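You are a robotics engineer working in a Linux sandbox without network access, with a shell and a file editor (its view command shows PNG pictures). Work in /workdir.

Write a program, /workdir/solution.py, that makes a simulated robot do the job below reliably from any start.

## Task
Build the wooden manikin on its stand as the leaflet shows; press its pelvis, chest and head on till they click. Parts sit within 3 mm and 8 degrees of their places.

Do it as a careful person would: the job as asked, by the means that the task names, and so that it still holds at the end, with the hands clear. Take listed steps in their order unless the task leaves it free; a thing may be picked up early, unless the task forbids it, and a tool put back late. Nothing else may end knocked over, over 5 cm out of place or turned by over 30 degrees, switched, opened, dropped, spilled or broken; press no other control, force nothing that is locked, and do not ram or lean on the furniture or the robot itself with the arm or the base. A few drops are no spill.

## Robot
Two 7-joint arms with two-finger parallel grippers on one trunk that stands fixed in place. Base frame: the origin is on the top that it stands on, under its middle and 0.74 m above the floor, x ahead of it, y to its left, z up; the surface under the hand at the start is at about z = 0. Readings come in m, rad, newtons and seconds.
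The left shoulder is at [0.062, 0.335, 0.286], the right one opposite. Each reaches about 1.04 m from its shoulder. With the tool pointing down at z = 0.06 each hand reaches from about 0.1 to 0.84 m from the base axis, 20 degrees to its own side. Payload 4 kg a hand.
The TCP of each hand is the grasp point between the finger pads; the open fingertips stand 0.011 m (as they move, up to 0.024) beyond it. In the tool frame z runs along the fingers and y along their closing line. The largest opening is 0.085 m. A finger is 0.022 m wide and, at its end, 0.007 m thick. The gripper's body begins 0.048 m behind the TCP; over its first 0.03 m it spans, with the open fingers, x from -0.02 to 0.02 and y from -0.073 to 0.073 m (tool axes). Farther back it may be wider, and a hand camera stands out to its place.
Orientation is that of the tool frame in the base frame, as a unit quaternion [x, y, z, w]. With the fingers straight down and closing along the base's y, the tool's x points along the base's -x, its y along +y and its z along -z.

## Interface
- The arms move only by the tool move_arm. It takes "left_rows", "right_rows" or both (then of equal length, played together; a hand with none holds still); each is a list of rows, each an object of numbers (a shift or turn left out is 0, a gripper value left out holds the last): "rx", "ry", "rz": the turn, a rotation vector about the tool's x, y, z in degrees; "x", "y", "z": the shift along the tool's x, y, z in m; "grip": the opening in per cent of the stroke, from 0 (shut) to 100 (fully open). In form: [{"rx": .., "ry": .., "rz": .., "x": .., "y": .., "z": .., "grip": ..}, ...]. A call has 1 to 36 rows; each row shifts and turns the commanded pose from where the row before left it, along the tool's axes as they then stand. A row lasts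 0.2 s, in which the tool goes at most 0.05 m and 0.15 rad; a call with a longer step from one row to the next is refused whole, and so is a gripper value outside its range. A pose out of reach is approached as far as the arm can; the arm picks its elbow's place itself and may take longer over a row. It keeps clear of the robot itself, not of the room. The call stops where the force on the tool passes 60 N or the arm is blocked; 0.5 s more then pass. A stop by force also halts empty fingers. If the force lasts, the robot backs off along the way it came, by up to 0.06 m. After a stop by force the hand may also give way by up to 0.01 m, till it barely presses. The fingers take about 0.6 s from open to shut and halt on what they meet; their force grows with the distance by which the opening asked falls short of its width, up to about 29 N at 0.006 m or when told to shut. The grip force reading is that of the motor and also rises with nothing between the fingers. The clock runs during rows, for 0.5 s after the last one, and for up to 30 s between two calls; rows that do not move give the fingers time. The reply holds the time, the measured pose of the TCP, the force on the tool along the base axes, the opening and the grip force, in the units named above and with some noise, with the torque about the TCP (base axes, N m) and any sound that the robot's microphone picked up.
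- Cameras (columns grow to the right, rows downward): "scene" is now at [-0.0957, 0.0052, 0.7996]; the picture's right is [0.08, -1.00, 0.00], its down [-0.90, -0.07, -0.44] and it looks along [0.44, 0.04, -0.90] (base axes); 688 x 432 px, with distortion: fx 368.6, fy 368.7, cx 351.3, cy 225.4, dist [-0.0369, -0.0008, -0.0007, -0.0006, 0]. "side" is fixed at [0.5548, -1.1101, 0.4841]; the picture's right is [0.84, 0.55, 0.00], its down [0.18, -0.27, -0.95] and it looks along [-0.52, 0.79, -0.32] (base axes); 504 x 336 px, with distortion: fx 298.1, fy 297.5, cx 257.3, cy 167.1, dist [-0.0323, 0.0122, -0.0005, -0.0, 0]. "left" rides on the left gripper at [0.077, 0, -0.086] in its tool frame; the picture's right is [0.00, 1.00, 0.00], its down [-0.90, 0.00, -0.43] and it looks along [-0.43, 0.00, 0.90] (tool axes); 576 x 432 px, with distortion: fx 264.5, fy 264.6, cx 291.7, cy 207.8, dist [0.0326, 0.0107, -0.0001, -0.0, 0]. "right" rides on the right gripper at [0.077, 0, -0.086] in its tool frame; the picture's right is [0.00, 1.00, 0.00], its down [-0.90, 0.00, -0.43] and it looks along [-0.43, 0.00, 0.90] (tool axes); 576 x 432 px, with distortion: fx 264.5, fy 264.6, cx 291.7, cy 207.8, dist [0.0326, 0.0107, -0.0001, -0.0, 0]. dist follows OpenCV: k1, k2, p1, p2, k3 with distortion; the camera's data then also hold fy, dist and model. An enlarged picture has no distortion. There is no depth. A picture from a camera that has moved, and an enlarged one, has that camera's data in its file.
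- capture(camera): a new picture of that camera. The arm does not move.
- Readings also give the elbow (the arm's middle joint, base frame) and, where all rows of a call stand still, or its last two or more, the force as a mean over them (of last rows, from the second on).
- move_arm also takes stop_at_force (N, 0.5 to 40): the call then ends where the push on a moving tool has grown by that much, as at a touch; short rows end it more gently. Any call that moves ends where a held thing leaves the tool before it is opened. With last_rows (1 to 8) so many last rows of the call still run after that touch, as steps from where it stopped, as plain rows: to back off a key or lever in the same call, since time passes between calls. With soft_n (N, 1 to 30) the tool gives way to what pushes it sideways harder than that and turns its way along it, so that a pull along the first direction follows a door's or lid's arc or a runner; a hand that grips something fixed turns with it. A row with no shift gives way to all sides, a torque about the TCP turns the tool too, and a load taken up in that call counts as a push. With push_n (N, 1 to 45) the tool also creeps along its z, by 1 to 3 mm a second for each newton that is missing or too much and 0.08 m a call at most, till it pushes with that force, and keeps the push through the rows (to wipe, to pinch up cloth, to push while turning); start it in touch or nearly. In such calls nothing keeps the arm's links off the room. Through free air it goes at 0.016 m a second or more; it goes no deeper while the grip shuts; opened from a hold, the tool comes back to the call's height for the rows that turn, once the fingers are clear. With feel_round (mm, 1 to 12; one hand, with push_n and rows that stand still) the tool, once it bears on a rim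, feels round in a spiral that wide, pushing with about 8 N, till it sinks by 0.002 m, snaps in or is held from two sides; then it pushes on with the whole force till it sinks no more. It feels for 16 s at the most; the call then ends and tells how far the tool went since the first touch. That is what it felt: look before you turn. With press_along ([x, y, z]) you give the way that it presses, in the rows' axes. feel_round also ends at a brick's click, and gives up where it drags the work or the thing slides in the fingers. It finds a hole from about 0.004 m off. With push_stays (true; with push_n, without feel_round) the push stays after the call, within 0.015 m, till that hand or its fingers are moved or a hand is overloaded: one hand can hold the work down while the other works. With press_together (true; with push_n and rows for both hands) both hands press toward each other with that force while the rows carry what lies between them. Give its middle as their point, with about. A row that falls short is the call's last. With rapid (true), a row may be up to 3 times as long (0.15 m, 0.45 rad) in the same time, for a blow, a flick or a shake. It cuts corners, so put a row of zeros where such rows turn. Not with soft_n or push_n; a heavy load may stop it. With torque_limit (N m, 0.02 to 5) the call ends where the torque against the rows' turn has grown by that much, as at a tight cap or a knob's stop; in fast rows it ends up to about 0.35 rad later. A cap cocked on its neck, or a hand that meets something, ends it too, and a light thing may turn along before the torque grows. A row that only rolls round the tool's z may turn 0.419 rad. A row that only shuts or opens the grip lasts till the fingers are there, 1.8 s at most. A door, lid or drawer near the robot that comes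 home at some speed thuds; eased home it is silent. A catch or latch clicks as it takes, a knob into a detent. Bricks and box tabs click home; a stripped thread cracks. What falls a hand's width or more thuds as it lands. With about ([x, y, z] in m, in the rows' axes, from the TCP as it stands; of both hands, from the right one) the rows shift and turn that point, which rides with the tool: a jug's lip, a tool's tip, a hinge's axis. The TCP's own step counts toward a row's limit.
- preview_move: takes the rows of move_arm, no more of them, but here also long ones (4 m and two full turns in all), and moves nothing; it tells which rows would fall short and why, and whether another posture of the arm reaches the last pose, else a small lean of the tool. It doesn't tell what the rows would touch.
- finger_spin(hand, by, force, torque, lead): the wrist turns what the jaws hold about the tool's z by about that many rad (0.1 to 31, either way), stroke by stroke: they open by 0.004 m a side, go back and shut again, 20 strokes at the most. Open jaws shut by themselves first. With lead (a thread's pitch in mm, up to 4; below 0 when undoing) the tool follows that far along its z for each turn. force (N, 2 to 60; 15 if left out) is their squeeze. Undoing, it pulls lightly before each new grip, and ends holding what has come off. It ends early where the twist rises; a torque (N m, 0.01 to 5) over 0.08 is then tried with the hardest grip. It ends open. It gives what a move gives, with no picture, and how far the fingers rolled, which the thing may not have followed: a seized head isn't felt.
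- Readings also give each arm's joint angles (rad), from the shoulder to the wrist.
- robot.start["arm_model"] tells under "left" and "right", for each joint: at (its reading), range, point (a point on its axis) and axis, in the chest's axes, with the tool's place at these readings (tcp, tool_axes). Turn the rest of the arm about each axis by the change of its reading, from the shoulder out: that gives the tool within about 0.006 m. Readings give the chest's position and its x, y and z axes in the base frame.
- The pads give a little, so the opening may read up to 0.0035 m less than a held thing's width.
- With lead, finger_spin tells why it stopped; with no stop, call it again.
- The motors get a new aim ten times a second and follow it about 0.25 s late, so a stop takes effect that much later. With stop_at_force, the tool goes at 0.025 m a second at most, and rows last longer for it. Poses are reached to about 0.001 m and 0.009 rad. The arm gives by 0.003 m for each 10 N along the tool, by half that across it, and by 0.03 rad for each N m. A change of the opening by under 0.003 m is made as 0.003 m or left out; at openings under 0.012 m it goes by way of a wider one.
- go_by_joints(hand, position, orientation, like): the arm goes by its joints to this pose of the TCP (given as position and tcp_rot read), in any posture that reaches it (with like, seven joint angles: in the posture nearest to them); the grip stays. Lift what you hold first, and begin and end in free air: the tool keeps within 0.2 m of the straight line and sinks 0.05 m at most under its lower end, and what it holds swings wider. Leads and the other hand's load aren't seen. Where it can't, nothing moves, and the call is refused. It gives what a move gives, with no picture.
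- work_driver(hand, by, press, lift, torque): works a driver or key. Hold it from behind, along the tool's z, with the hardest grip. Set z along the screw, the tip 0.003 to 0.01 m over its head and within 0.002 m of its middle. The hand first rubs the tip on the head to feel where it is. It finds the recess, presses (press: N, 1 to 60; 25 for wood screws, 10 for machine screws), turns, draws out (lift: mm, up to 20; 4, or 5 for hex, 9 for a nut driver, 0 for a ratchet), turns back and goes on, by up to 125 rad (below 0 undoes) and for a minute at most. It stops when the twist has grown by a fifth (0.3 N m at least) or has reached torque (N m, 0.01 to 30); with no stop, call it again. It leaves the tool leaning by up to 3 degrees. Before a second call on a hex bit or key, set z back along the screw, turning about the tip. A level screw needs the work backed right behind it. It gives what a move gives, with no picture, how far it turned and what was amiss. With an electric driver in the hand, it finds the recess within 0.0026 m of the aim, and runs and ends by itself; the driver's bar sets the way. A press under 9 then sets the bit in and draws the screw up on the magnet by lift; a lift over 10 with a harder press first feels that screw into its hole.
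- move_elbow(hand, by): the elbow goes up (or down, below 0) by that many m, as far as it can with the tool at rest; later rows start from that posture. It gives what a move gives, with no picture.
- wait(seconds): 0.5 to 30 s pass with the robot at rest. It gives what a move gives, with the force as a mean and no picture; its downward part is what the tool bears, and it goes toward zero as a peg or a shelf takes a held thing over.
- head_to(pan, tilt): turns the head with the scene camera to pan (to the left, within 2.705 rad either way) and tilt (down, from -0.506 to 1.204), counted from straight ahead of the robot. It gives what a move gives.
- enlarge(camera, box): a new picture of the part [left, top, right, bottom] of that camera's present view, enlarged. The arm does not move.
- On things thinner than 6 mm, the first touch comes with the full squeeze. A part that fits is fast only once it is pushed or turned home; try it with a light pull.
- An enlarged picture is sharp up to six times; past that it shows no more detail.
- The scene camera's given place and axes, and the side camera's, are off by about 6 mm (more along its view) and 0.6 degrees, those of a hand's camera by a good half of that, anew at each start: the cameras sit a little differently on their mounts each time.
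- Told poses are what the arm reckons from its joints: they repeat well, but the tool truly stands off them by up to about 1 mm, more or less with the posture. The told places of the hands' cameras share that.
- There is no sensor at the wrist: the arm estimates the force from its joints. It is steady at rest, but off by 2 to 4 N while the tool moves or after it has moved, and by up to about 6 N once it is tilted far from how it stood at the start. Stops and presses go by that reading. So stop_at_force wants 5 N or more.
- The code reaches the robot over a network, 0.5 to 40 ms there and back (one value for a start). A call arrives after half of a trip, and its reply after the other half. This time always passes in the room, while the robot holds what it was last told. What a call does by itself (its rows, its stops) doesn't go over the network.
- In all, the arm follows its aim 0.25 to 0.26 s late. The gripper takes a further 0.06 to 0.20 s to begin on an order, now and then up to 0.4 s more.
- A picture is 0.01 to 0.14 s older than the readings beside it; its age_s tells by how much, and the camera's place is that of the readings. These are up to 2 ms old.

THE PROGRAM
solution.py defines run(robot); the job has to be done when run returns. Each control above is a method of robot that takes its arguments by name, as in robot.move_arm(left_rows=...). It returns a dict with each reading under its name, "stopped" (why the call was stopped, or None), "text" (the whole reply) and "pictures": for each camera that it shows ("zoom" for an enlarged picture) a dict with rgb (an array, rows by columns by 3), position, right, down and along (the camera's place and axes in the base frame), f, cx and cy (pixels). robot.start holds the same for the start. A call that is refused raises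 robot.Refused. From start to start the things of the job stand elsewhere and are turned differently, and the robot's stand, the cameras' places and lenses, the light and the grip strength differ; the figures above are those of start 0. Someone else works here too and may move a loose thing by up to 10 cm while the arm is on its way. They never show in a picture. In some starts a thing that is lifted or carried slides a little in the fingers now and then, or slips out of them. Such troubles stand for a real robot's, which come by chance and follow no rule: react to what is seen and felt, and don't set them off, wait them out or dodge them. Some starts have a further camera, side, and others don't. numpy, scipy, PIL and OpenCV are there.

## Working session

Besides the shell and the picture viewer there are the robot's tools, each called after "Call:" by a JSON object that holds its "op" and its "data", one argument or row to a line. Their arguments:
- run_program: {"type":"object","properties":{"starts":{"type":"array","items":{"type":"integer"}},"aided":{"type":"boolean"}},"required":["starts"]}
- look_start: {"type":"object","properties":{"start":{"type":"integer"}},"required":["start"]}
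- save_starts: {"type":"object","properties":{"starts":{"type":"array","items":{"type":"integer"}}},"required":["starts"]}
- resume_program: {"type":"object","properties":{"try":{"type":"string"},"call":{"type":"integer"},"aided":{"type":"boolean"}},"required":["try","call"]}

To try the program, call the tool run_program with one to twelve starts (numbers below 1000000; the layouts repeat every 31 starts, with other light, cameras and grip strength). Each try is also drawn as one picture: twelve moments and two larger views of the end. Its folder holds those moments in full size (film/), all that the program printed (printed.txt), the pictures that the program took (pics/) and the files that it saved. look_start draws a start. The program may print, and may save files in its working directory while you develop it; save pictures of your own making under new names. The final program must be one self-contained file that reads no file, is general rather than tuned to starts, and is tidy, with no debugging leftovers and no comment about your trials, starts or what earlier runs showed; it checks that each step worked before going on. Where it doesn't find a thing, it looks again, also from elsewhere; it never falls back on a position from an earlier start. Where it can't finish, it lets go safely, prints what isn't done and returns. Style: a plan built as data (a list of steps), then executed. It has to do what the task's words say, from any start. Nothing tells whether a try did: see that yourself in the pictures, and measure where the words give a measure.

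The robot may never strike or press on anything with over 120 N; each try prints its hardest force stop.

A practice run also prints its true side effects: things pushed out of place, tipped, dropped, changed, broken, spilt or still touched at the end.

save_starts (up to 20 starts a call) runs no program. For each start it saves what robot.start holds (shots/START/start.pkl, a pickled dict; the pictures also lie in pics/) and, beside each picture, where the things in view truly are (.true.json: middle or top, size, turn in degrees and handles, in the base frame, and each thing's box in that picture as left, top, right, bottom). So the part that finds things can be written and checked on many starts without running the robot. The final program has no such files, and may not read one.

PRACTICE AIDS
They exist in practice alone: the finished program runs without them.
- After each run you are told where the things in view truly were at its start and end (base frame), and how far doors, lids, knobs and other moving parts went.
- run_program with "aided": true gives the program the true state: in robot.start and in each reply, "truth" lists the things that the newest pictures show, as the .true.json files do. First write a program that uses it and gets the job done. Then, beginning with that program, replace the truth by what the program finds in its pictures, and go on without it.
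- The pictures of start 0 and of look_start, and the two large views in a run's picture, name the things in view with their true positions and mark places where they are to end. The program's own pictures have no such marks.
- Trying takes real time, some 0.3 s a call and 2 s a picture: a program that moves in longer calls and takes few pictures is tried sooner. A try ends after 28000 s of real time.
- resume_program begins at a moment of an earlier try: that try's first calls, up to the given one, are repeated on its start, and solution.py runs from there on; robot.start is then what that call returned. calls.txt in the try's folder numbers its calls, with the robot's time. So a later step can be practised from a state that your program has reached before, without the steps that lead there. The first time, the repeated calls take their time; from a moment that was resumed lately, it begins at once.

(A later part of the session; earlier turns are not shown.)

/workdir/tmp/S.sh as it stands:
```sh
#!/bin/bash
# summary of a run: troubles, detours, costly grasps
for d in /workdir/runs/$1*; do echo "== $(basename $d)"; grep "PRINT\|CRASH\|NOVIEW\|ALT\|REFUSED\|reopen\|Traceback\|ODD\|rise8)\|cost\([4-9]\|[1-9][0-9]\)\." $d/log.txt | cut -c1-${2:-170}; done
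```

Call:
{"op": "run_program", "data": {
  "starts": [56,57,58,59,60,61,62,63,64,65,66,67]
}}

```text
start 56: the program ran to its end; ended at 1606 s after 1120 calls; force stops 0; side effects: none; picture: runs/033_start56/film.png
truly, at the start (base frame, m): manikin foot middle [0.342, 0.528, 0.016], turned -146.0 degrees; manikin shin middle [0.405, 0.747, 0.036], turned 70.0 degrees; manikin thigh middle [0.404, 0.609, 0.036], turned 129.0 degrees; manikin foot middle [0.411, 0.438, 0.016], turned 125.0 degrees; manikin shin middle [0.164, 0.615, 0.036], turned -77.0 degrees; manikin thigh middle [0.245, 0.412, 0.05], turned -178.0 degrees; manikin waist middle [0.361, 0.783, 0.023], turned -103.0 degrees; manikin upper arm middle [0.126, 0.743, 0.008], turned 30.0 degrees; manikin forearm middle [0.281, 0.347, 0.052], turned -90.0 degrees; manikin upper arm middle [0.205, 0.438, 0.021], turned -94.0 degrees; manikin forearm middle [0.281, 0.277, 0.052], turned -90.0 degrees; manikin pelvis middle [0.3, 0.833, 0.017], turned -4.0 degrees; manikin chest middle [0.308, 0.186, 0.017], turned 120.0 degrees; manikin head middle [0.367, 0.89, 0.014], turned 19.0 degrees; peg board middle [0.283, 0.73, 0.021], turned -90.0 degrees; window mount middle [0.37, -0.13, 0.053], turned -90.0 degrees
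truly, at the end (base frame, m): manikin foot middle [0.241, 0.523, 0.026], turned -90.0 degrees; manikin shin middle [0.251, 0.523, 0.067], turned -133.0 degrees; manikin thigh middle [0.25, 0.523, 0.128], turned 32.0 degrees; manikin foot middle [0.241, 0.557, 0.026], turned -91.0 degrees; manikin shin middle [0.251, 0.557, 0.067], turned -39.0 degrees; manikin thigh middle [0.25, 0.557, 0.128], turned -110.0 degrees; manikin waist middle [0.25, 0.54, 0.198], turned -111.0 degrees; manikin upper arm middle [0.25, 0.475, 0.245], turned -90.0 degrees; manikin forearm middle [0.25, 0.636, 0.281], turned 92.0 degrees; manikin upper arm middle [0.25, 0.605, 0.245], turned 90.0 degrees; manikin forearm middle [0.249, 0.445, 0.281], turned -90.0 degrees; manikin pelvis middle [0.25, 0.54, 0.188], turned -90.0 degrees; manikin chest middle [0.25, 0.54, 0.243], turned -90.0 degrees; manikin head middle [0.25, 0.54, 0.289], turned 133.0 degrees; peg board middle [0.285, 0.73, 0.021], turned -90.0 degrees; manikin stand middle [0.25, 0.54, 0.086], turned -90.0 degrees

start 57: the program ran to its end; ended at 1761 s after 1222 calls; force stops 0; side effects: none; picture: runs/033_start57/film.png
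truly, at the start (base frame, m): manikin foot middle [0.315, 0.685, 0.016], turned -170.0 degrees; manikin shin middle [0.339, 0.335, 0.036], turned 109.0 degrees; manikin thigh middle [0.294, 0.627, 0.05], turned -125.0 degrees; manikin foot middle [0.291, 0.374, 0.016], turned -101.0 degrees; manikin shin middle [0.24, 0.047, 0.036], turned 122.0 degrees; manikin thigh middle [0.37, 0.567, 0.036], turned -119.0 degrees; manikin waist middle [0.389, 0.512, 0.009], turned -76.0 degrees; manikin upper arm middle [0.116, 0.594, 0.016], turned -19.0 degrees; manikin forearm middle [0.25, 0.2, 0.052], turned -91.0 degrees; manikin upper arm middle [0.09, 0.235, 0.008], turned -116.0 degrees; manikin forearm middle [0.249, 0.13, 0.052], turned -91.0 degrees; manikin pelvis middle [0.163, 0.723, 0.013], turned -2.0 degrees; manikin chest middle [0.363, 0.17, 0.021], turned 21.0 degrees; manikin head middle [0.272, 0.755, 0.014], turned -56.0 degrees; top rail middle [0.238, -0.125, 0.007], turned 0.0 degrees; peg board middle [0.223, 0.576, 0.021], turned -100.0 degrees
truly, at the end (base frame, m): manikin foot middle [0.191, 0.373, 0.026], turned -90.0 degrees; manikin shin middle [0.201, 0.373, 0.067], turned 148.0 degrees; manikin thigh middle [0.2, 0.373, 0.128], turned 116.0 degrees; manikin foot middle [0.19, 0.407, 0.026], turned -89.0 degrees; manikin shin middle [0.2, 0.407, 0.067], turned 63.0 degrees; manikin thigh middle [0.2, 0.407, 0.128], turned -19.0 degrees; manikin waist middle [0.2, 0.391, 0.198], turned 27.0 degrees; manikin upper arm middle [0.2, 0.325, 0.245], turned -90.0 degrees; manikin forearm middle [0.2, 0.294, 0.281], turned -90.0 degrees; manikin upper arm middle [0.2, 0.455, 0.245], turned 90.0 degrees; manikin forearm middle [0.2, 0.486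, 0.281], turned -89.0 degrees; manikin pelvis middle [0.2, 0.39, 0.188], turned -89.0 degrees; manikin chest middle [0.2, 0.39, 0.243], turned -90.0 degrees; manikin head middle [0.2, 0.39, 0.289], turned -24.0 degrees; frame side middle [0.247, -0.525, 0.051], turned 0.0 degrees; peg board middle [0.223, 0.576, 0.021], turned -100.0 degrees

start 58: the program ran to its end; ended at 1473 s after 1060 calls; force stops 0; side effects: none; picture: runs/033_start58/film.png
truly, at the start (base frame, m): manikin foot middle [0.159, 0.684, 0.016], turned 14.0 degrees; manikin shin middle [0.436, 0.718, 0.036], turned -123.0 degrees; manikin thigh middle [0.182, 0.734, 0.036], turned 61.0 degrees; manikin foot middle [0.149, 0.594, 0.016], turned -115.0 degrees; manikin shin middle [0.381, 0.501, 0.036], turned 74.0 degrees; manikin thigh middle [0.421, 0.195, 0.036], turned 45.0 degrees; manikin waist middle [0.395, 0.555, 0.009], turned -121.0 degrees; manikin upper arm middle [0.283, 0.577, 0.022], turned -6.0 degrees; manikin forearm middle [0.262, 0.26, 0.052], turned -92.0 degrees; manikin upper arm middle [0.226, 0.117, 0.008], turned -120.0 degrees; manikin forearm middle [0.259, 0.19, 0.052], turned -92.0 degrees; manikin pelvis middle [0.383, 0.44, 0.013], turned -141.0 degrees; manikin chest middle [0.347, 0.263, 0.031], turned -146.0 degrees; manikin head middle [0.424, 0.624, 0.014], turned -1.0 degrees; peg board middle [0.283, 0.63, 0.021], turned -90.0 degrees; top rail middle [0.288, -0.075, 0.007], turned 0.0 degrees
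truly, at the end (base frame, m): manikin foot middle [0.241, 0.457, 0.026], turned -91.0 degrees; manikin shin middle [0.25, 0.457, 0.067], turned -41.0 degrees; manikin thigh middle [0.25, 0.457, 0.128], turned 33.0 degrees; manikin foot middle [0.24, 0.423, 0.026], turned -89.0 degrees; manikin shin middle [0.25, 0.423, 0.067], turned 104.0 degrees; manikin thigh middle [0.25, 0.423, 0.128], turned 4.0 degrees; manikin waist middle [0.25, 0.44, 0.198], turned 166.0 degrees; manikin upper arm middle [0.25, 0.505, 0.245], turned 90.0 degrees; manikin forearm middle [0.25, 0.344, 0.281], turned -90.0 degrees; manikin upper arm middle [0.25, 0.375, 0.245], turned -90.0 degrees; manikin forearm middle [0.25, 0.535, 0.281], turned -92.0 degrees; manikin pelvis middle [0.25, 0.44, 0.188], turned -90.0 degrees; manikin chest middle [0.25, 0.44, 0.243], turned -90.0 degrees; manikin head middle [0.25, 0.44, 0.289], turned -4.0 degrees; peg board middle [0.283, 0.63, 0.021], turned -90.0 degrees; frame side middle [0.297, -0.475, 0.051], turned 0.0 degrees

start 59: the program ran to its end; ended at 1503 s after 1075 calls; force stops 0; side effects: none; picture: runs/033_start59/film.png
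truly, at the start (base frame, m): manikin foot middle [0.382, 0.304, 0.03], turned 73.0 degrees; manikin shin middle [0.147, 0.025, 0.036], turned -65.0 degrees; manikin thigh middle [0.218, 0.468, 0.036], turned -49.0 degrees; manikin foot middle [0.383, -0.159, 0.016], turned -134.0 degrees; manikin shin middle [0.423, 0.054, 0.036], turned 1.0 degrees; manikin thigh middle [0.246, -0.06, 0.05], turned 53.0 degrees; manikin waist middle [0.12, 0.147, 0.009], turned 151.0 degrees; manikin upper arm middle [0.4, 0.164, 0.008], turned -82.0 degrees; manikin forearm middle [0.29, -0.043, 0.052], turned -89.0 degrees; manikin upper arm middle [0.273, -0.172, 0.008], turned 14.0 degrees; manikin forearm middle [0.292, -0.113, 0.052], turned -89.0 degrees; manikin pelvis middle [0.362, 0.496, 0.013], turned 98.0 degrees; manikin chest middle [0.393, -0.058, 0.027], turned -92.0 degrees; manikin head middle [0.31, 0.3, 0.028], turned 176.0 degrees; manikin leaflet middle [0.585, 0.277, 0.133], turned -87.0 degrees; peg board middle [0.292, -0.04, 0.021], turned -89.0 degrees
truly, at the end (base frame, m): manikin foot middle [0.24, 0.123, 0.026], turned -90.0 degrees; manikin shin middle [0.25, 0.156, 0.067], turned 48.0 degrees; manikin thigh middle [0.25, 0.156, 0.128], turned 145.0 degrees; manikin foot middle [0.24, 0.157, 0.026], turned -90.0 degrees; manikin shin middle [0.25, 0.123, 0.067], turned -14.0 degrees; manikin thigh middle [0.249, 0.123, 0.128], turned -18.0 degrees; manikin waist middle [0.25, 0.14, 0.198], turned 112.0 degrees; manikin upper arm middle [0.25, 0.075, 0.245], turned -90.0 degrees; manikin forearm middle [0.25, 0.236, 0.281], turned -89.0 degrees; manikin upper arm middle [0.25, 0.205, 0.245], turned 90.0 degrees; manikin forearm middle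 [0.25, 0.045, 0.281], turned -89.0 degrees; manikin pelvis middle [0.25, 0.14, 0.188], turned -90.0 degrees; manikin chest middle [0.25, 0.14, 0.243], turned -90.0 degrees; manikin head middle [0.25, 0.14, 0.289], turned 32.0 degrees; frame side middle [0.297, -0.71, 0.051], turned 0.0 degrees; frame side middle [0.297, -0.775, 0.051], turned 0.0 degrees

start 60: the program ran to its end; ended at 2035 s after 1214 calls; force stops 0; side effects: none; picture: runs/033_start60/film.png
truly, at the start (base frame, m): manikin foot middle [0.366, 0.256, 0.03], turned -43.0 degrees; manikin shin middle [0.15, 0.157, 0.036], turned 59.0 degrees; manikin thigh middle [0.408, 0.041, 0.036], turned -50.0 degrees; manikin foot middle [0.125, -0.24, 0.016], turned -30.0 degrees; manikin shin middle [0.122, -0.139, 0.036], turned -66.0 degrees; manikin thigh middle [0.417, -0.132, 0.036], turned -169.0 degrees; manikin waist middle [0.406, 0.164, 0.009], turned -72.0 degrees; manikin upper arm middle [0.179, 0.312, 0.008], turned 92.0 degrees; manikin forearm middle [0.259, -0.191, 0.052], turned -94.0 degrees; manikin upper arm middle [0.413, -0.232, 0.008], turned 69.0 degrees; manikin forearm middle [0.253, -0.261, 0.052], turned -94.0 degrees; manikin pelvis middle [0.377, 0.344, 0.018], turned 94.0 degrees; manikin chest middle [0.33, -0.175, 0.031], turned 85.0 degrees; manikin head middle [0.309, 0.235, 0.028], turned -118.0 degrees; manikin leaflet middle [0.585, 0.004, 0.133], turned -83.0 degrees; peg board middle [0.283, 0.23, 0.021], turned -90.0 degrees
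truly, at the end (base frame, m): manikin foot middle [0.24, 0.057, 0.026], turned -91.0 degrees; manikin shin middle [0.25, 0.057, 0.067], turned 138.0 degrees; manikin thigh middle [0.25, 0.057, 0.128], turned -158.0 degrees; manikin foot middle [0.241, 0.023, 0.026], turned -90.0 degrees; manikin shin middle [0.25, 0.023, 0.067], turned -171.0 degrees; manikin thigh middle [0.25, 0.023, 0.128], turned -129.0 degrees; manikin waist middle [0.25, 0.04, 0.198], turned -116.0 degrees; manikin upper arm middle [0.25, 0.105, 0.245], turned 90.0 degrees; manikin forearm middle [0.25, 0.135, 0.281], turned -91.0 degrees; manikin upper arm middle [0.25, -0.025, 0.245], turned -90.0 degrees; manikin forearm middle [0.25, -0.055, 0.281], turned -90.0 degrees; manikin pelvis middle [0.25, 0.04, 0.188], turned 90.0 degrees; manikin chest middle [0.25, 0.04, 0.243], turned -90.0 degrees; manikin head middle [0.25, 0.04, 0.289], turned 131.0 degrees; acrylic pane middle [0.33, -0.63, 0.053], turned -90.0 degrees; frame base middle [0.235, -0.65, 0.073], turned -90.0 degrees

start 61: the program ran to its end; ended at 2436 s after 1009 calls; force stops 0; side effects: none; picture: runs/033_start61/film.png
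truly, at the start (base frame, m): manikin foot middle [0.328, 0.524, 0.016], turned -178.0 degrees; manikin shin middle [0.295, 0.68, 0.05], turned -154.0 degrees; manikin thigh middle [0.084, 0.509, 0.036], turned -33.0 degrees; manikin foot middle [0.091, 0.249, 0.016], turned 69.0 degrees; manikin shin middle [0.352, 0.26, 0.036], turned -20.0 degrees; manikin thigh middle [0.361, 0.214, 0.036], turned 93.0 degrees; manikin waist middle [0.212, 0.647, 0.023], turned 22.0 degrees; manikin upper arm middle [0.268, 0.583, 0.022], turned -165.0 degrees; manikin forearm middle [0.229, 0.178, 0.052], turned -90.0 degrees; manikin upper arm middle [0.183, 0.213, 0.022], turned 0.0 degrees; manikin forearm middle [0.229, 0.108, 0.052], turned -90.0 degrees; manikin pelvis middle [0.36, 0.666, 0.013], turned -119.0 degrees; manikin chest middle [0.093, 0.113, 0.017], turned -15.0 degrees; manikin head middle [0.345, 0.365, 0.014], turned 37.0 degrees; peg board middle [0.225, 0.612, 0.021], turned -89.0 degrees; peg board middle [0.231, 0.181, 0.021], turned -90.0 degrees
truly, at the end (base frame, m): manikin foot middle [0.191, 0.373, 0.026], turned -90.0 degrees; manikin shin middle [0.295, 0.68, 0.05], turned -154.0 degrees; manikin thigh middle [0.084, 0.509, 0.036], turned -33.0 degrees; manikin foot middle [0.071, 0.235, 0.008], turned -126.0 degrees; manikin shin middle [0.377, 0.29, 0.01], turned -39.0 degrees; manikin thigh middle [0.361, 0.214, 0.036], turned 93.0 degrees; manikin waist middle [0.212, 0.647, 0.023], turned 22.0 degrees; manikin upper arm middle [0.268, 0.583, 0.022], turned -165.0 degrees; manikin forearm middle [0.229, 0.178, 0.052], turned -90.0 degrees; manikin upper arm middle [0.244, 0.218, 0.022], turned -172.0 degrees; manikin forearm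 middle [0.198, 0.573, 0.052], turned -130.0 degrees; manikin pelvis middle [0.36, 0.666, 0.013], turned -119.0 degrees; manikin chest middle [0.349, 0.443, 0.017], turned 86.0 degrees; manikin head middle [0.345, 0.365, 0.014], turned 37.0 degrees; frame side middle [0.247, -0.525, 0.051], turned 0.0 degrees; peg board middle [0.225, 0.612, 0.021], turned -89.0 degrees

start 62: the program ran to its end; ended at 1451 s after 1009 calls; force stops 0; side effects: none; picture: runs/033_start62/film.png
truly, at the start (base frame, m): manikin foot middle [0.119, 0.218, 0.016], turned -93.0 degrees; manikin shin middle [0.16, 0.354, 0.036], turned 27.0 degrees; manikin thigh middle [0.436, 0.01, 0.036], turned 178.0 degrees; manikin foot middle [0.252, -0.178, 0.03], turned -100.0 degrees; manikin shin middle [0.375, -0.266, 0.036], turned -169.0 degrees; manikin thigh middle [0.138, -0.178, 0.036], turned -170.0 degrees; manikin waist middle [0.163, 0.005, 0.009], turned -112.0 degrees; manikin upper arm middle [0.43, 0.202, 0.008], turned -179.0 degrees; manikin forearm middle [0.27, -0.145, 0.052], turned -93.0 degrees; manikin upper arm middle [0.233, -0.308, 0.008], turned 137.0 degrees; manikin forearm middle [0.267, -0.215, 0.052], turned -93.0 degrees; manikin pelvis middle [0.287, 0.236, 0.027], turned 97.0 degrees; manikin chest middle [0.431, -0.255, 0.017], turned -97.0 degrees; manikin head middle [0.343, 0.394, 0.014], turned 33.0 degrees; manikin leaflet middle [0.597, 0.043, 0.133], turned -90.0 degrees; manikin stand middle [0.25, 0.04, 0.086], turned -90.0 degrees
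truly, at the end (base frame, m): manikin foot middle [0.239, 0.02, 0.026], turned -90.0 degrees; manikin shin middle [0.249, 0.054, 0.067], turned 132.0 degrees; manikin thigh middle [0.249, 0.02, 0.128], turned -73.0 degrees; manikin foot middle [0.24, 0.055, 0.026], turned -91.0 degrees; manikin shin middle [0.249, 0.02, 0.067], turned -87.0 degrees; manikin thigh middle [0.249, 0.054, 0.128], turned -69.0 degrees; manikin waist middle [0.249, 0.038, 0.198], turned -73.0 degrees; manikin upper arm middle [0.249, -0.028, 0.245], turned -90.0 degrees; manikin forearm middle [0.25, -0.059, 0.281], turned -89.0 degrees; manikin upper arm middle [0.249, 0.102, 0.245], turned 90.0 degrees; manikin forearm middle [0.25, 0.133, 0.281], turned 91.0 degrees; manikin pelvis middle [0.249, 0.037, 0.188], turned -90.0 degrees; manikin chest middle [0.249, 0.037, 0.243], turned -90.0 degrees; manikin head middle [0.249, 0.037, 0.289], turned 59.0 degrees; acrylic pane middle [0.33, -0.63, 0.053], turned -90.0 degrees; frame base middle [0.235, -0.65, 0.073], turned -90.0 degrees

start 63: the program ran to its end; ended at 1234 s after 881 calls; force stops 0; side effects: none; picture: runs/033_start63/film.png
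truly, at the start (base frame, m): manikin foot middle [0.163, 0.123, 0.016], turned -94.0 degrees; manikin shin middle [0.174, 0.264, 0.036], turned 56.0 degrees; manikin thigh middle [0.213, 0.222, 0.05], turned 73.0 degrees; manikin foot middle [0.168, -0.261, 0.016], turned -32.0 degrees; manikin shin middle [0.121, 0.199, 0.036], turned -40.0 degrees; manikin thigh middle [0.435, -0.176, 0.036], turned 158.0 degrees; manikin waist middle [0.427, 0.192, 0.009], turned -45.0 degrees; manikin upper arm middle [0.409, 0.337, 0.008], turned 9.0 degrees; manikin forearm middle [0.281, -0.153, 0.052], turned -90.0 degrees; manikin upper arm middle [0.158, -0.15, 0.008], turned -42.0 degrees; manikin forearm middle [0.281, -0.223, 0.052], turned -90.0 degrees; manikin pelvis middle [0.14, -0.027, 0.013], turned 6.0 degrees; manikin chest middle [0.417, -0.27, 0.017], turned -128.0 degrees; manikin head middle [0.438, 0.059, 0.014], turned 89.0 degrees; manikin leaflet middle [0.584, 0.053, 0.133], turned -87.0 degrees; manikin stand middle [0.25, 0.04, 0.086], turned -90.0 degrees
truly, at the end (base frame, m): manikin foot middle [0.241, 0.022, 0.026], turned -89.0 degrees; manikin shin middle [0.25, 0.057, 0.067], turned -178.0 degrees; manikin thigh middle [0.25, 0.057, 0.128], turned -62.0 degrees; manikin foot middle [0.241, 0.057, 0.026], turned -90.0 degrees; manikin shin middle [0.25, 0.023, 0.067], turned -22.0 degrees; manikin thigh middle [0.25, 0.023, 0.128], turned -123.0 degrees; manikin waist middle [0.25, 0.04, 0.198], turned -26.0 degrees; manikin upper arm middle [0.25, -0.025, 0.245], turned -91.0 degrees; manikin forearm middle [0.249, -0.056, 0.281], turned -91.0 degrees; manikin upper arm middle [0.25, 0.105, 0.245], turned 90.0 degrees; manikin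 forearm middle [0.251, 0.135, 0.281], turned -90.0 degrees; manikin pelvis middle [0.25, 0.04, 0.188], turned -90.0 degrees; manikin chest middle [0.25, 0.04, 0.243], turned -91.0 degrees; manikin head middle [0.25, 0.04, 0.289], turned 38.0 degrees; acrylic pane middle [0.33, -0.63, 0.053], turned -90.0 degrees; frame base middle [0.235, -0.65, 0.073], turned -90.0 degrees

start 64: the program ran to its end; ended at 1744 s after 1089 calls; force stops 0; side effects: none; picture: runs/033_start64/film.png
truly, at the start (base frame, m): manikin foot middle [0.09, 0.259, 0.016], turned 91.0 degrees; manikin shin middle [0.123, 0.095, 0.014], turned -81.0 degrees; manikin thigh middle [0.115, 0.063, 0.036], turned -9.0 degrees; manikin foot middle [0.336, -0.095, 0.007], turned -81.0 degrees; manikin shin middle [0.396, -0.034, 0.036], turned 34.0 degrees; manikin thigh middle [0.114, -0.242, 0.036], turned -38.0 degrees; manikin waist middle [0.129, 0.215, 0.009], turned 137.0 degrees; manikin upper arm middle [0.142, 0.308, 0.014], turned 106.0 degrees; manikin forearm middle [0.236, -0.244, 0.052], turned -88.0 degrees; manikin upper arm middle [0.192, -0.337, 0.021], turned 93.0 degrees; manikin forearm middle [0.238, -0.314, 0.052], turned -88.0 degrees; manikin pelvis middle [0.199, 0.257, 0.027], turned -37.0 degrees; manikin chest middle [0.38, -0.305, 0.017], turned -10.0 degrees; manikin head middle [0.39, 0.138, 0.014], turned 74.0 degrees; manikin leaflet middle [0.542, 0.011, 0.133], turned -88.0 degrees; peg board middle [0.238, -0.24, 0.021], turned -88.0 degrees
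truly, at the end (base frame, m): manikin foot middle [0.19, -0.027, 0.026], turned -90.0 degrees; manikin shin middle [0.2, 0.007, 0.067], turned -104.0 degrees; manikin thigh middle [0.2, 0.007, 0.128], turned 5.0 degrees; manikin foot middle [0.19, 0.007, 0.026], turned -90.0 degrees; manikin shin middle [0.2, -0.027, 0.067], turned 90.0 degrees; manikin thigh middle [0.2, -0.027, 0.128], turned 137.0 degrees; manikin waist middle [0.2, -0.01, 0.198], turned -123.0 degrees; manikin upper arm middle [0.2, -0.075, 0.245], turned -90.0 degrees; manikin forearm middle [0.201, -0.105, 0.281], turned -92.0 degrees; manikin upper arm middle [0.2, 0.055, 0.245], turned 90.0 degrees; manikin forearm middle [0.198, 0.086, 0.281], turned -89.0 degrees; manikin pelvis middle [0.2, -0.01, 0.188], turned -90.0 degrees; manikin chest middle [0.2, -0.01, 0.243], turned -90.0 degrees; manikin head middle [0.2, -0.01, 0.289], turned -46.0 degrees; acrylic pane middle [0.28, -0.68, 0.053], turned -90.0 degrees; window mount middle [0.32, -0.68, 0.053], turned -90.0 degrees

start 65: the program ran to its end; ended at 1901 s after 1289 calls; force stops 0; side effects: none; picture: runs/033_start65/film.png
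truly, at the start (base frame, m): manikin foot middle [0.361, 0.556, 0.016], turned -101.0 degrees; manikin shin middle [0.396, 0.814, 0.036], turned -78.0 degrees; manikin thigh middle [0.425, 0.38, 0.036], turned 95.0 degrees; manikin foot middle [0.428, 0.647, 0.016], turned -143.0 degrees; manikin shin middle [0.437, 0.316, 0.036], turned -104.0 degrees; manikin thigh middle [0.227, 0.298, 0.05], turned 167.0 degrees; manikin waist middle [0.163, 0.587, 0.009], turned 111.0 degrees; manikin upper arm middle [0.311, 0.718, 0.022], turned 78.0 degrees; manikin forearm middle [0.265, 0.296, 0.052], turned -84.0 degrees; manikin upper arm middle [0.408, 0.481, 0.008], turned 148.0 degrees; manikin forearm middle [0.272, 0.226, 0.052], turned -84.0 degrees; manikin pelvis middle [0.147, 0.664, 0.013], turned 2.0 degrees; manikin chest middle [0.339, 0.223, 0.031], turned -105.0 degrees; manikin head middle [0.159, 0.784, 0.014], turned 131.0 degrees; window mount middle [0.37, -0.13, 0.053], turned -90.0 degrees; ball and cone sketch middle [0.41, -0.13, 0.053], turned -90.0 degrees
truly, at the end (base frame, m): manikin foot middle [0.241, 0.523, 0.026], turned -90.0 degrees; manikin shin middle [0.25, 0.557, 0.067], turned 84.0 degrees; manikin thigh middle [0.25, 0.523, 0.128], turned 97.0 degrees; manikin foot middle [0.241, 0.557, 0.026], turned -89.0 degrees; manikin shin middle [0.251, 0.523, 0.067], turned -100.0 degrees; manikin thigh middle [0.25, 0.557, 0.128], turned -106.0 degrees; manikin waist middle [0.25, 0.54, 0.198], turned 112.0 degrees; manikin upper arm middle [0.25, 0.605, 0.245], turned 91.0 degrees; manikin forearm middle [0.249, 0.636, 0.281], turned -89.0 degrees; manikin upper arm middle [0.251, 0.475, 0.245], turned -89.0 degrees; manikin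 forearm middle [0.251, 0.445, 0.281], turned -89.0 degrees; manikin pelvis middle [0.25, 0.54, 0.188], turned -90.0 degrees; manikin chest middle [0.25, 0.54, 0.243], turned -89.0 degrees; manikin head middle [0.25, 0.54, 0.289], turned 174.0 degrees; peg board middle [0.29, 0.734, 0.021], turned -92.0 degrees; manikin stand middle [0.25, 0.54, 0.086], turned -90.0 degrees

start 66: the program ran to its end; ended at 1399 s after 952 calls; force stops 0; side effects: none; picture: runs/033_start66/film.png
truly, at the start (base frame, m): manikin foot middle [0.16, 0.02, 0.016], turned -153.0 degrees; manikin shin middle [0.127, -0.038, 0.036], turned -107.0 degrees; manikin thigh middle [0.234, 0.293, 0.05], turned -178.0 degrees; manikin foot middle [0.246, -0.206, 0.016], turned 113.0 degrees; manikin shin middle [0.413, -0.024, 0.036], turned 36.0 degrees; manikin thigh middle [0.406, 0.263, 0.036], turned 113.0 degrees; manikin waist middle [0.293, 0.376, 0.023], turned 55.0 degrees; manikin upper arm middle [0.132, 0.17, 0.008], turned -154.0 degrees; manikin forearm middle [0.281, -0.053, 0.052], turned -90.0 degrees; manikin upper arm middle [0.203, -0.115, 0.022], turned -105.0 degrees; manikin forearm middle [0.281, -0.123, 0.052], turned -90.0 degrees; manikin pelvis middle [0.142, 0.453, 0.013], turned 137.0 degrees; manikin chest middle [0.433, 0.166, 0.017], turned -59.0 degrees; manikin head middle [0.389, 0.369, 0.014], turned -61.0 degrees; manikin leaflet middle [0.577, 0.177, 0.133], turned -85.0 degrees; peg board middle [0.283, -0.05, 0.021], turned -90.0 degrees
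truly, at the end (base frame, m): manikin foot middle [0.241, 0.157, 0.026], turned -90.0 degrees; manikin shin middle [0.25, 0.156, 0.067], turned -16.0 degrees; manikin thigh middle [0.25, 0.156, 0.128], turned 38.0 degrees; manikin foot middle [0.241, 0.123, 0.026], turned -90.0 degrees; manikin shin middle [0.25, 0.123, 0.067], turned -14.0 degrees; manikin thigh middle [0.25, 0.123, 0.128], turned 111.0 degrees; manikin waist middle [0.25, 0.14, 0.198], turned -33.0 degrees; manikin upper arm middle [0.25, 0.205, 0.245], turned 90.0 degrees; manikin forearm middle [0.25, 0.236, 0.281], turned -88.0 degrees; manikin upper arm middle [0.25, 0.075, 0.245], turned -90.0 degrees; manikin forearm middle [0.25, 0.044, 0.281], turned -89.0 degrees; manikin pelvis middle [0.25, 0.14, 0.188], turned -90.0 degrees; manikin chest middle [0.25, 0.14, 0.243], turned -90.0 degrees; manikin head middle [0.25, 0.14, 0.289], turned -179.0 degrees; frame side middle [0.297, -0.71, 0.051], turned 0.0 degrees; frame side middle [0.297, -0.775, 0.051], turned 0.0 degrees

start 67: the program ran to its end; ended at 2653 s after 1589 calls; force stops 0; side effects: none; picture: runs/033_start67/film.png
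truly, at the start (base frame, m): manikin foot middle [0.262, 0.169, 0.03], turned -170.0 degrees; manikin shin middle [0.433, 0.252, 0.036], turned 48.0 degrees; manikin thigh middle [0.244, 0.238, 0.05], turned 63.0 degrees; manikin foot middle [0.381, -0.125, 0.03], turned 161.0 degrees; manikin shin middle [0.136, -0.246, 0.036], turned -78.0 degrees; manikin thigh middle [0.232, -0.202, 0.05], turned -158.0 degrees; manikin waist middle [0.129, 0.212, 0.009], turned -28.0 degrees; manikin upper arm middle [0.163, 0.289, 0.008], turned -98.0 degrees; manikin forearm middle [0.309, -0.15, 0.052], turned -78.0 degrees; manikin upper arm middle [0.395, -0.187, 0.021], turned -148.0 degrees; manikin forearm middle [0.323, -0.219, 0.052], turned -78.0 degrees; manikin pelvis middle [0.217, 0.389, 0.013], turned -100.0 degrees; manikin chest middle [0.122, -0.115, 0.017], turned -125.0 degrees; manikin head middle [0.392, 0.135, 0.014], turned 161.0 degrees; peg board middle [0.311, -0.147, 0.021], turned -78.0 degrees; manikin leaflet middle [0.591, -0.018, 0.133], turned -97.0 degrees
truly, at the end (base frame, m): manikin foot middle [0.241, 0.057, 0.026], turned -90.0 degrees; manikin shin middle [0.25, 0.023, 0.067], turned -94.0 degrees; manikin thigh middle [0.251, 0.057, 0.128], turned 110.0 degrees; manikin foot middle [0.24, 0.023, 0.026], turned -91.0 degrees; manikin shin middle [0.251, 0.057, 0.067], turned -63.0 degrees; manikin thigh middle [0.25, 0.023, 0.128], turned -104.0 degrees; manikin waist middle [0.25, 0.039, 0.198], turned 58.0 degrees; manikin upper arm middle [0.25, -0.025, 0.245], turned -90.0 degrees; manikin forearm middle [0.25, -0.056, 0.281], turned -90.0 degrees; manikin upper arm middle [0.251, 0.105, 0.245], turned 90.0 degrees;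 manikin forearm middle [0.251, 0.135, 0.281], turned -89.0 degrees; manikin pelvis middle [0.25, 0.04, 0.188], turned 90.0 degrees; manikin chest middle [0.25, 0.04, 0.243], turned -90.0 degrees; manikin head middle [0.25, 0.04, 0.289], turned -89.0 degrees; acrylic pane middle [0.33, -0.63, 0.053], turned -90.0 degrees; frame base middle [0.235, -0.65, 0.073], turned -90.0 degrees
```

```bash
cd /workdir; tmp/S.sh 033_start61 220 | head -120
```

```text
== 033_start61
  190 c80    pick G(right foot@[ 90.76 248.46  16.07] w5.8 gap10.8 cost4.5 z[ 0.07  0.41 -0.91] rise8)
  214 c105  PRINT Trouble at 'put on the left foot': the right hand was stopped: stopped in row 1 (right hand): the held thing left the tool; the commanded pose is now the measured one.
  265 c136   pick G(right foot@[328.73 523.91  15.46] w5.4 gap10.4 cost6.8 z[ 0.2   0.51 -0.84] rise14)
  282 c149  PRINT Trouble at 'put on the left foot': the fingers did not close on the foot.
  377 c178   pick G(left foot@[376.38 574.33  15.63] w7.1 gap12.1 cost4.4 z[ 0.07  0.13 -0.99] rise8)
  404 c203   pick G(right foot@[369.76  76.47  16.77] w5.7 gap10.7 cost4.5 z[-0.34  0.31 -0.89] rise14)
  423 c226  PRINT Trouble at 'put on the left foot': the right arm was stopped on its way: stopped (right hand): the held thing left the tool; the commanded pose is now the measured one.
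  824 c325   pick G(right foot@[400.77 237.05   6.51] w5.9 gap10.9 cost5.0 z[ 0.1  -0.04 -0.99] rise8)
 1093 c358   pick G(right chest@[ 92.01 112.33  14.74] w50.3 gap55.3 cost15.1 z[-0.01  0.09 -1.  ] rise8)
 1273 c392   pick G(left chest@[428.54  62.19  17.13] w50.3 gap55.3 cost3.0 z[-0.21  0.04 -0.98] rise8)
 1408 c427   pick G(right upper arm@[183.15 212.74  21.15] w16.1 gap21.1 cost2.9 z[-0.02  0.03 -1.  ] rise8)
 1519 c455   pick G(right foot@[ 61.96 215.62   5.02] w6.2 gap20.2 cost6.6 z[ 0.01  0.02 -1.  ] rise8)
 1530 c466  PRINT Trouble at 'put on the left foot': the fingers did not close on the foot.
 1664 c495   pick G(right foot@[381.31 129.86   6.37] w7.2 gap21.2 cost4.8 z[ 0.1  -0.09 -0.99] rise8)
 1735 c528   pick G(left forearm@[228.46 107.94  51.01] w14.7 gap19.7 cost6.0 z[-0.59 -0.16 -0.79] rise8)
 1767 c562   pick G(right foot@[183.98 108.39  22.18] w8.2 gap13.2 cost5.1 z[-0.73  0.26 -0.63] rise14)
 1827 c616  PRINT Trouble at 'put on the right foot': no hand can take the foot.
 1902 c660   pick G(left foot@[ 73.3  234.39   6.6 ] w5.9 gap10.9 cost15.2 z[ 0.58  0.52 -0.63] rise8)
 1912 c662  PRINT Trouble at 'put on the right foot': the left arm has no free way.
 1972 c698  PRINT Trouble at 'put on the right foot': no hand can take the foot.
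 2036 c734   pick G(right foot@[ 72.82 234.26   5.88] w37.8 gap42.8 cost12.2 z[ 0.09  0.35 -0.93] rise8)
 2059 c755  PRINT Trouble at 'put on the right foot': the fingers did not close on the foot.
 2112 c793  PRINT Trouble at 'put on the right foot': no hand can take the foot.
 2172 c829  PRINT Trouble at 'put on the right foot': no hand can take the foot.
 2220 c864  PRINT Trouble at 'put on the right foot': no hand can take the foot.
 2267 c900  PRINT Trouble at 'put on the right foot': no hand can take the foot.
 2305 c935  PRINT Trouble at 'put on the right foot': no hand can take the foot.
 2364 c971  PRINT Trouble at 'put on the right foot': no hand can take the foot.
 2415 c1007 PRINT Trouble at 'put on the right foot': no hand can take the foot.
 2421 c1009 PRINT Not done: put on the right foot; put on the left shin; put on the right shin; put on the left thigh; put on the right thigh; put on the pelvis; press the pelvis till it clicks; put on the waist; put on 
```

```bash
cd /workdir; wc -l dev/*.py; cat tmp/S.sh; cat tmp/L.sh; ls runs/033_start61 runs/033_start61/states | head -80
```

```text
   100 dev/a_base.py
   199 dev/b_shapes.py
    20 dev/build.py
   304 dev/c_vision.py
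    90 dev/collect.py
   164 dev/d_survey.py
   150 dev/dbg.py
   421 dev/e_arm.py
   225 dev/f_room.py
  2414 dev/full.py
   364 dev/g_plan.py
   644 dev/h_job.py
    61 dev/kin_tmp.py
   102 dev/shapefit.py
    24 dev/x0.py
  5282 total
#!/bin/bash
# summary of a run: troubles, detours, costly grasps
for d in /workdir/runs/$1*; do echo "== $(basename $d)"; grep "PRINT\|CRASH\|NOVIEW\|ALT\|REFUSED\|reopen\|Traceback\|ODD\|rise8)\|cost\([4-9]\|[1-9][0-9]\)\." $d/log.txt | cut -c1-${2:-170}; done
#!/bin/bash
awk -v a=$2 -v b=$3 '{c=substr($2,2)+0; if(c>=a && c<=b) print}' runs/$1/log.txt | grep -v "^.\{12\} *\(check_load\|choose\|let_go\|settle \|sight\|free_hands\|note\|bring\)" | cut -c1-${4:-200}
runs/033_start61:
calls.txt
film
film.png
fits
log.txt
pics
printed.txt
solution.py
states
sv1.pkl
sv10.pkl
sv11.pkl
sv12.pkl
sv13.pkl
sv14.pkl
sv15.pkl
sv2.pkl
sv3.pkl
sv4.pkl
sv5.pkl
sv6.pkl
sv7.pkl
sv8.pkl
sv9.pkl

runs/033_start61/states:
s1007.pkl
s105.pkl
s136.pkl
s149.pkl
s178.pkl
s226.pkl
s325.pkl
s466.pkl
s495.pkl
s616.pkl
s660.pkl
s662.pkl
s698.pkl
s734.pkl
s755.pkl
s793.pkl
s80.pkl
s829.pkl
s864.pkl
s900.pkl
s935.pkl
s971.pkl
t1007.pkl
t105.pkl
t149.pkl
t226.pkl
t466.pkl
t616.pkl
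t662.pkl
t698.pkl
t755.pkl
t793.pkl
t829.pkl
t864.pkl
t900.pkl
t935.pkl
t971.pkl
```

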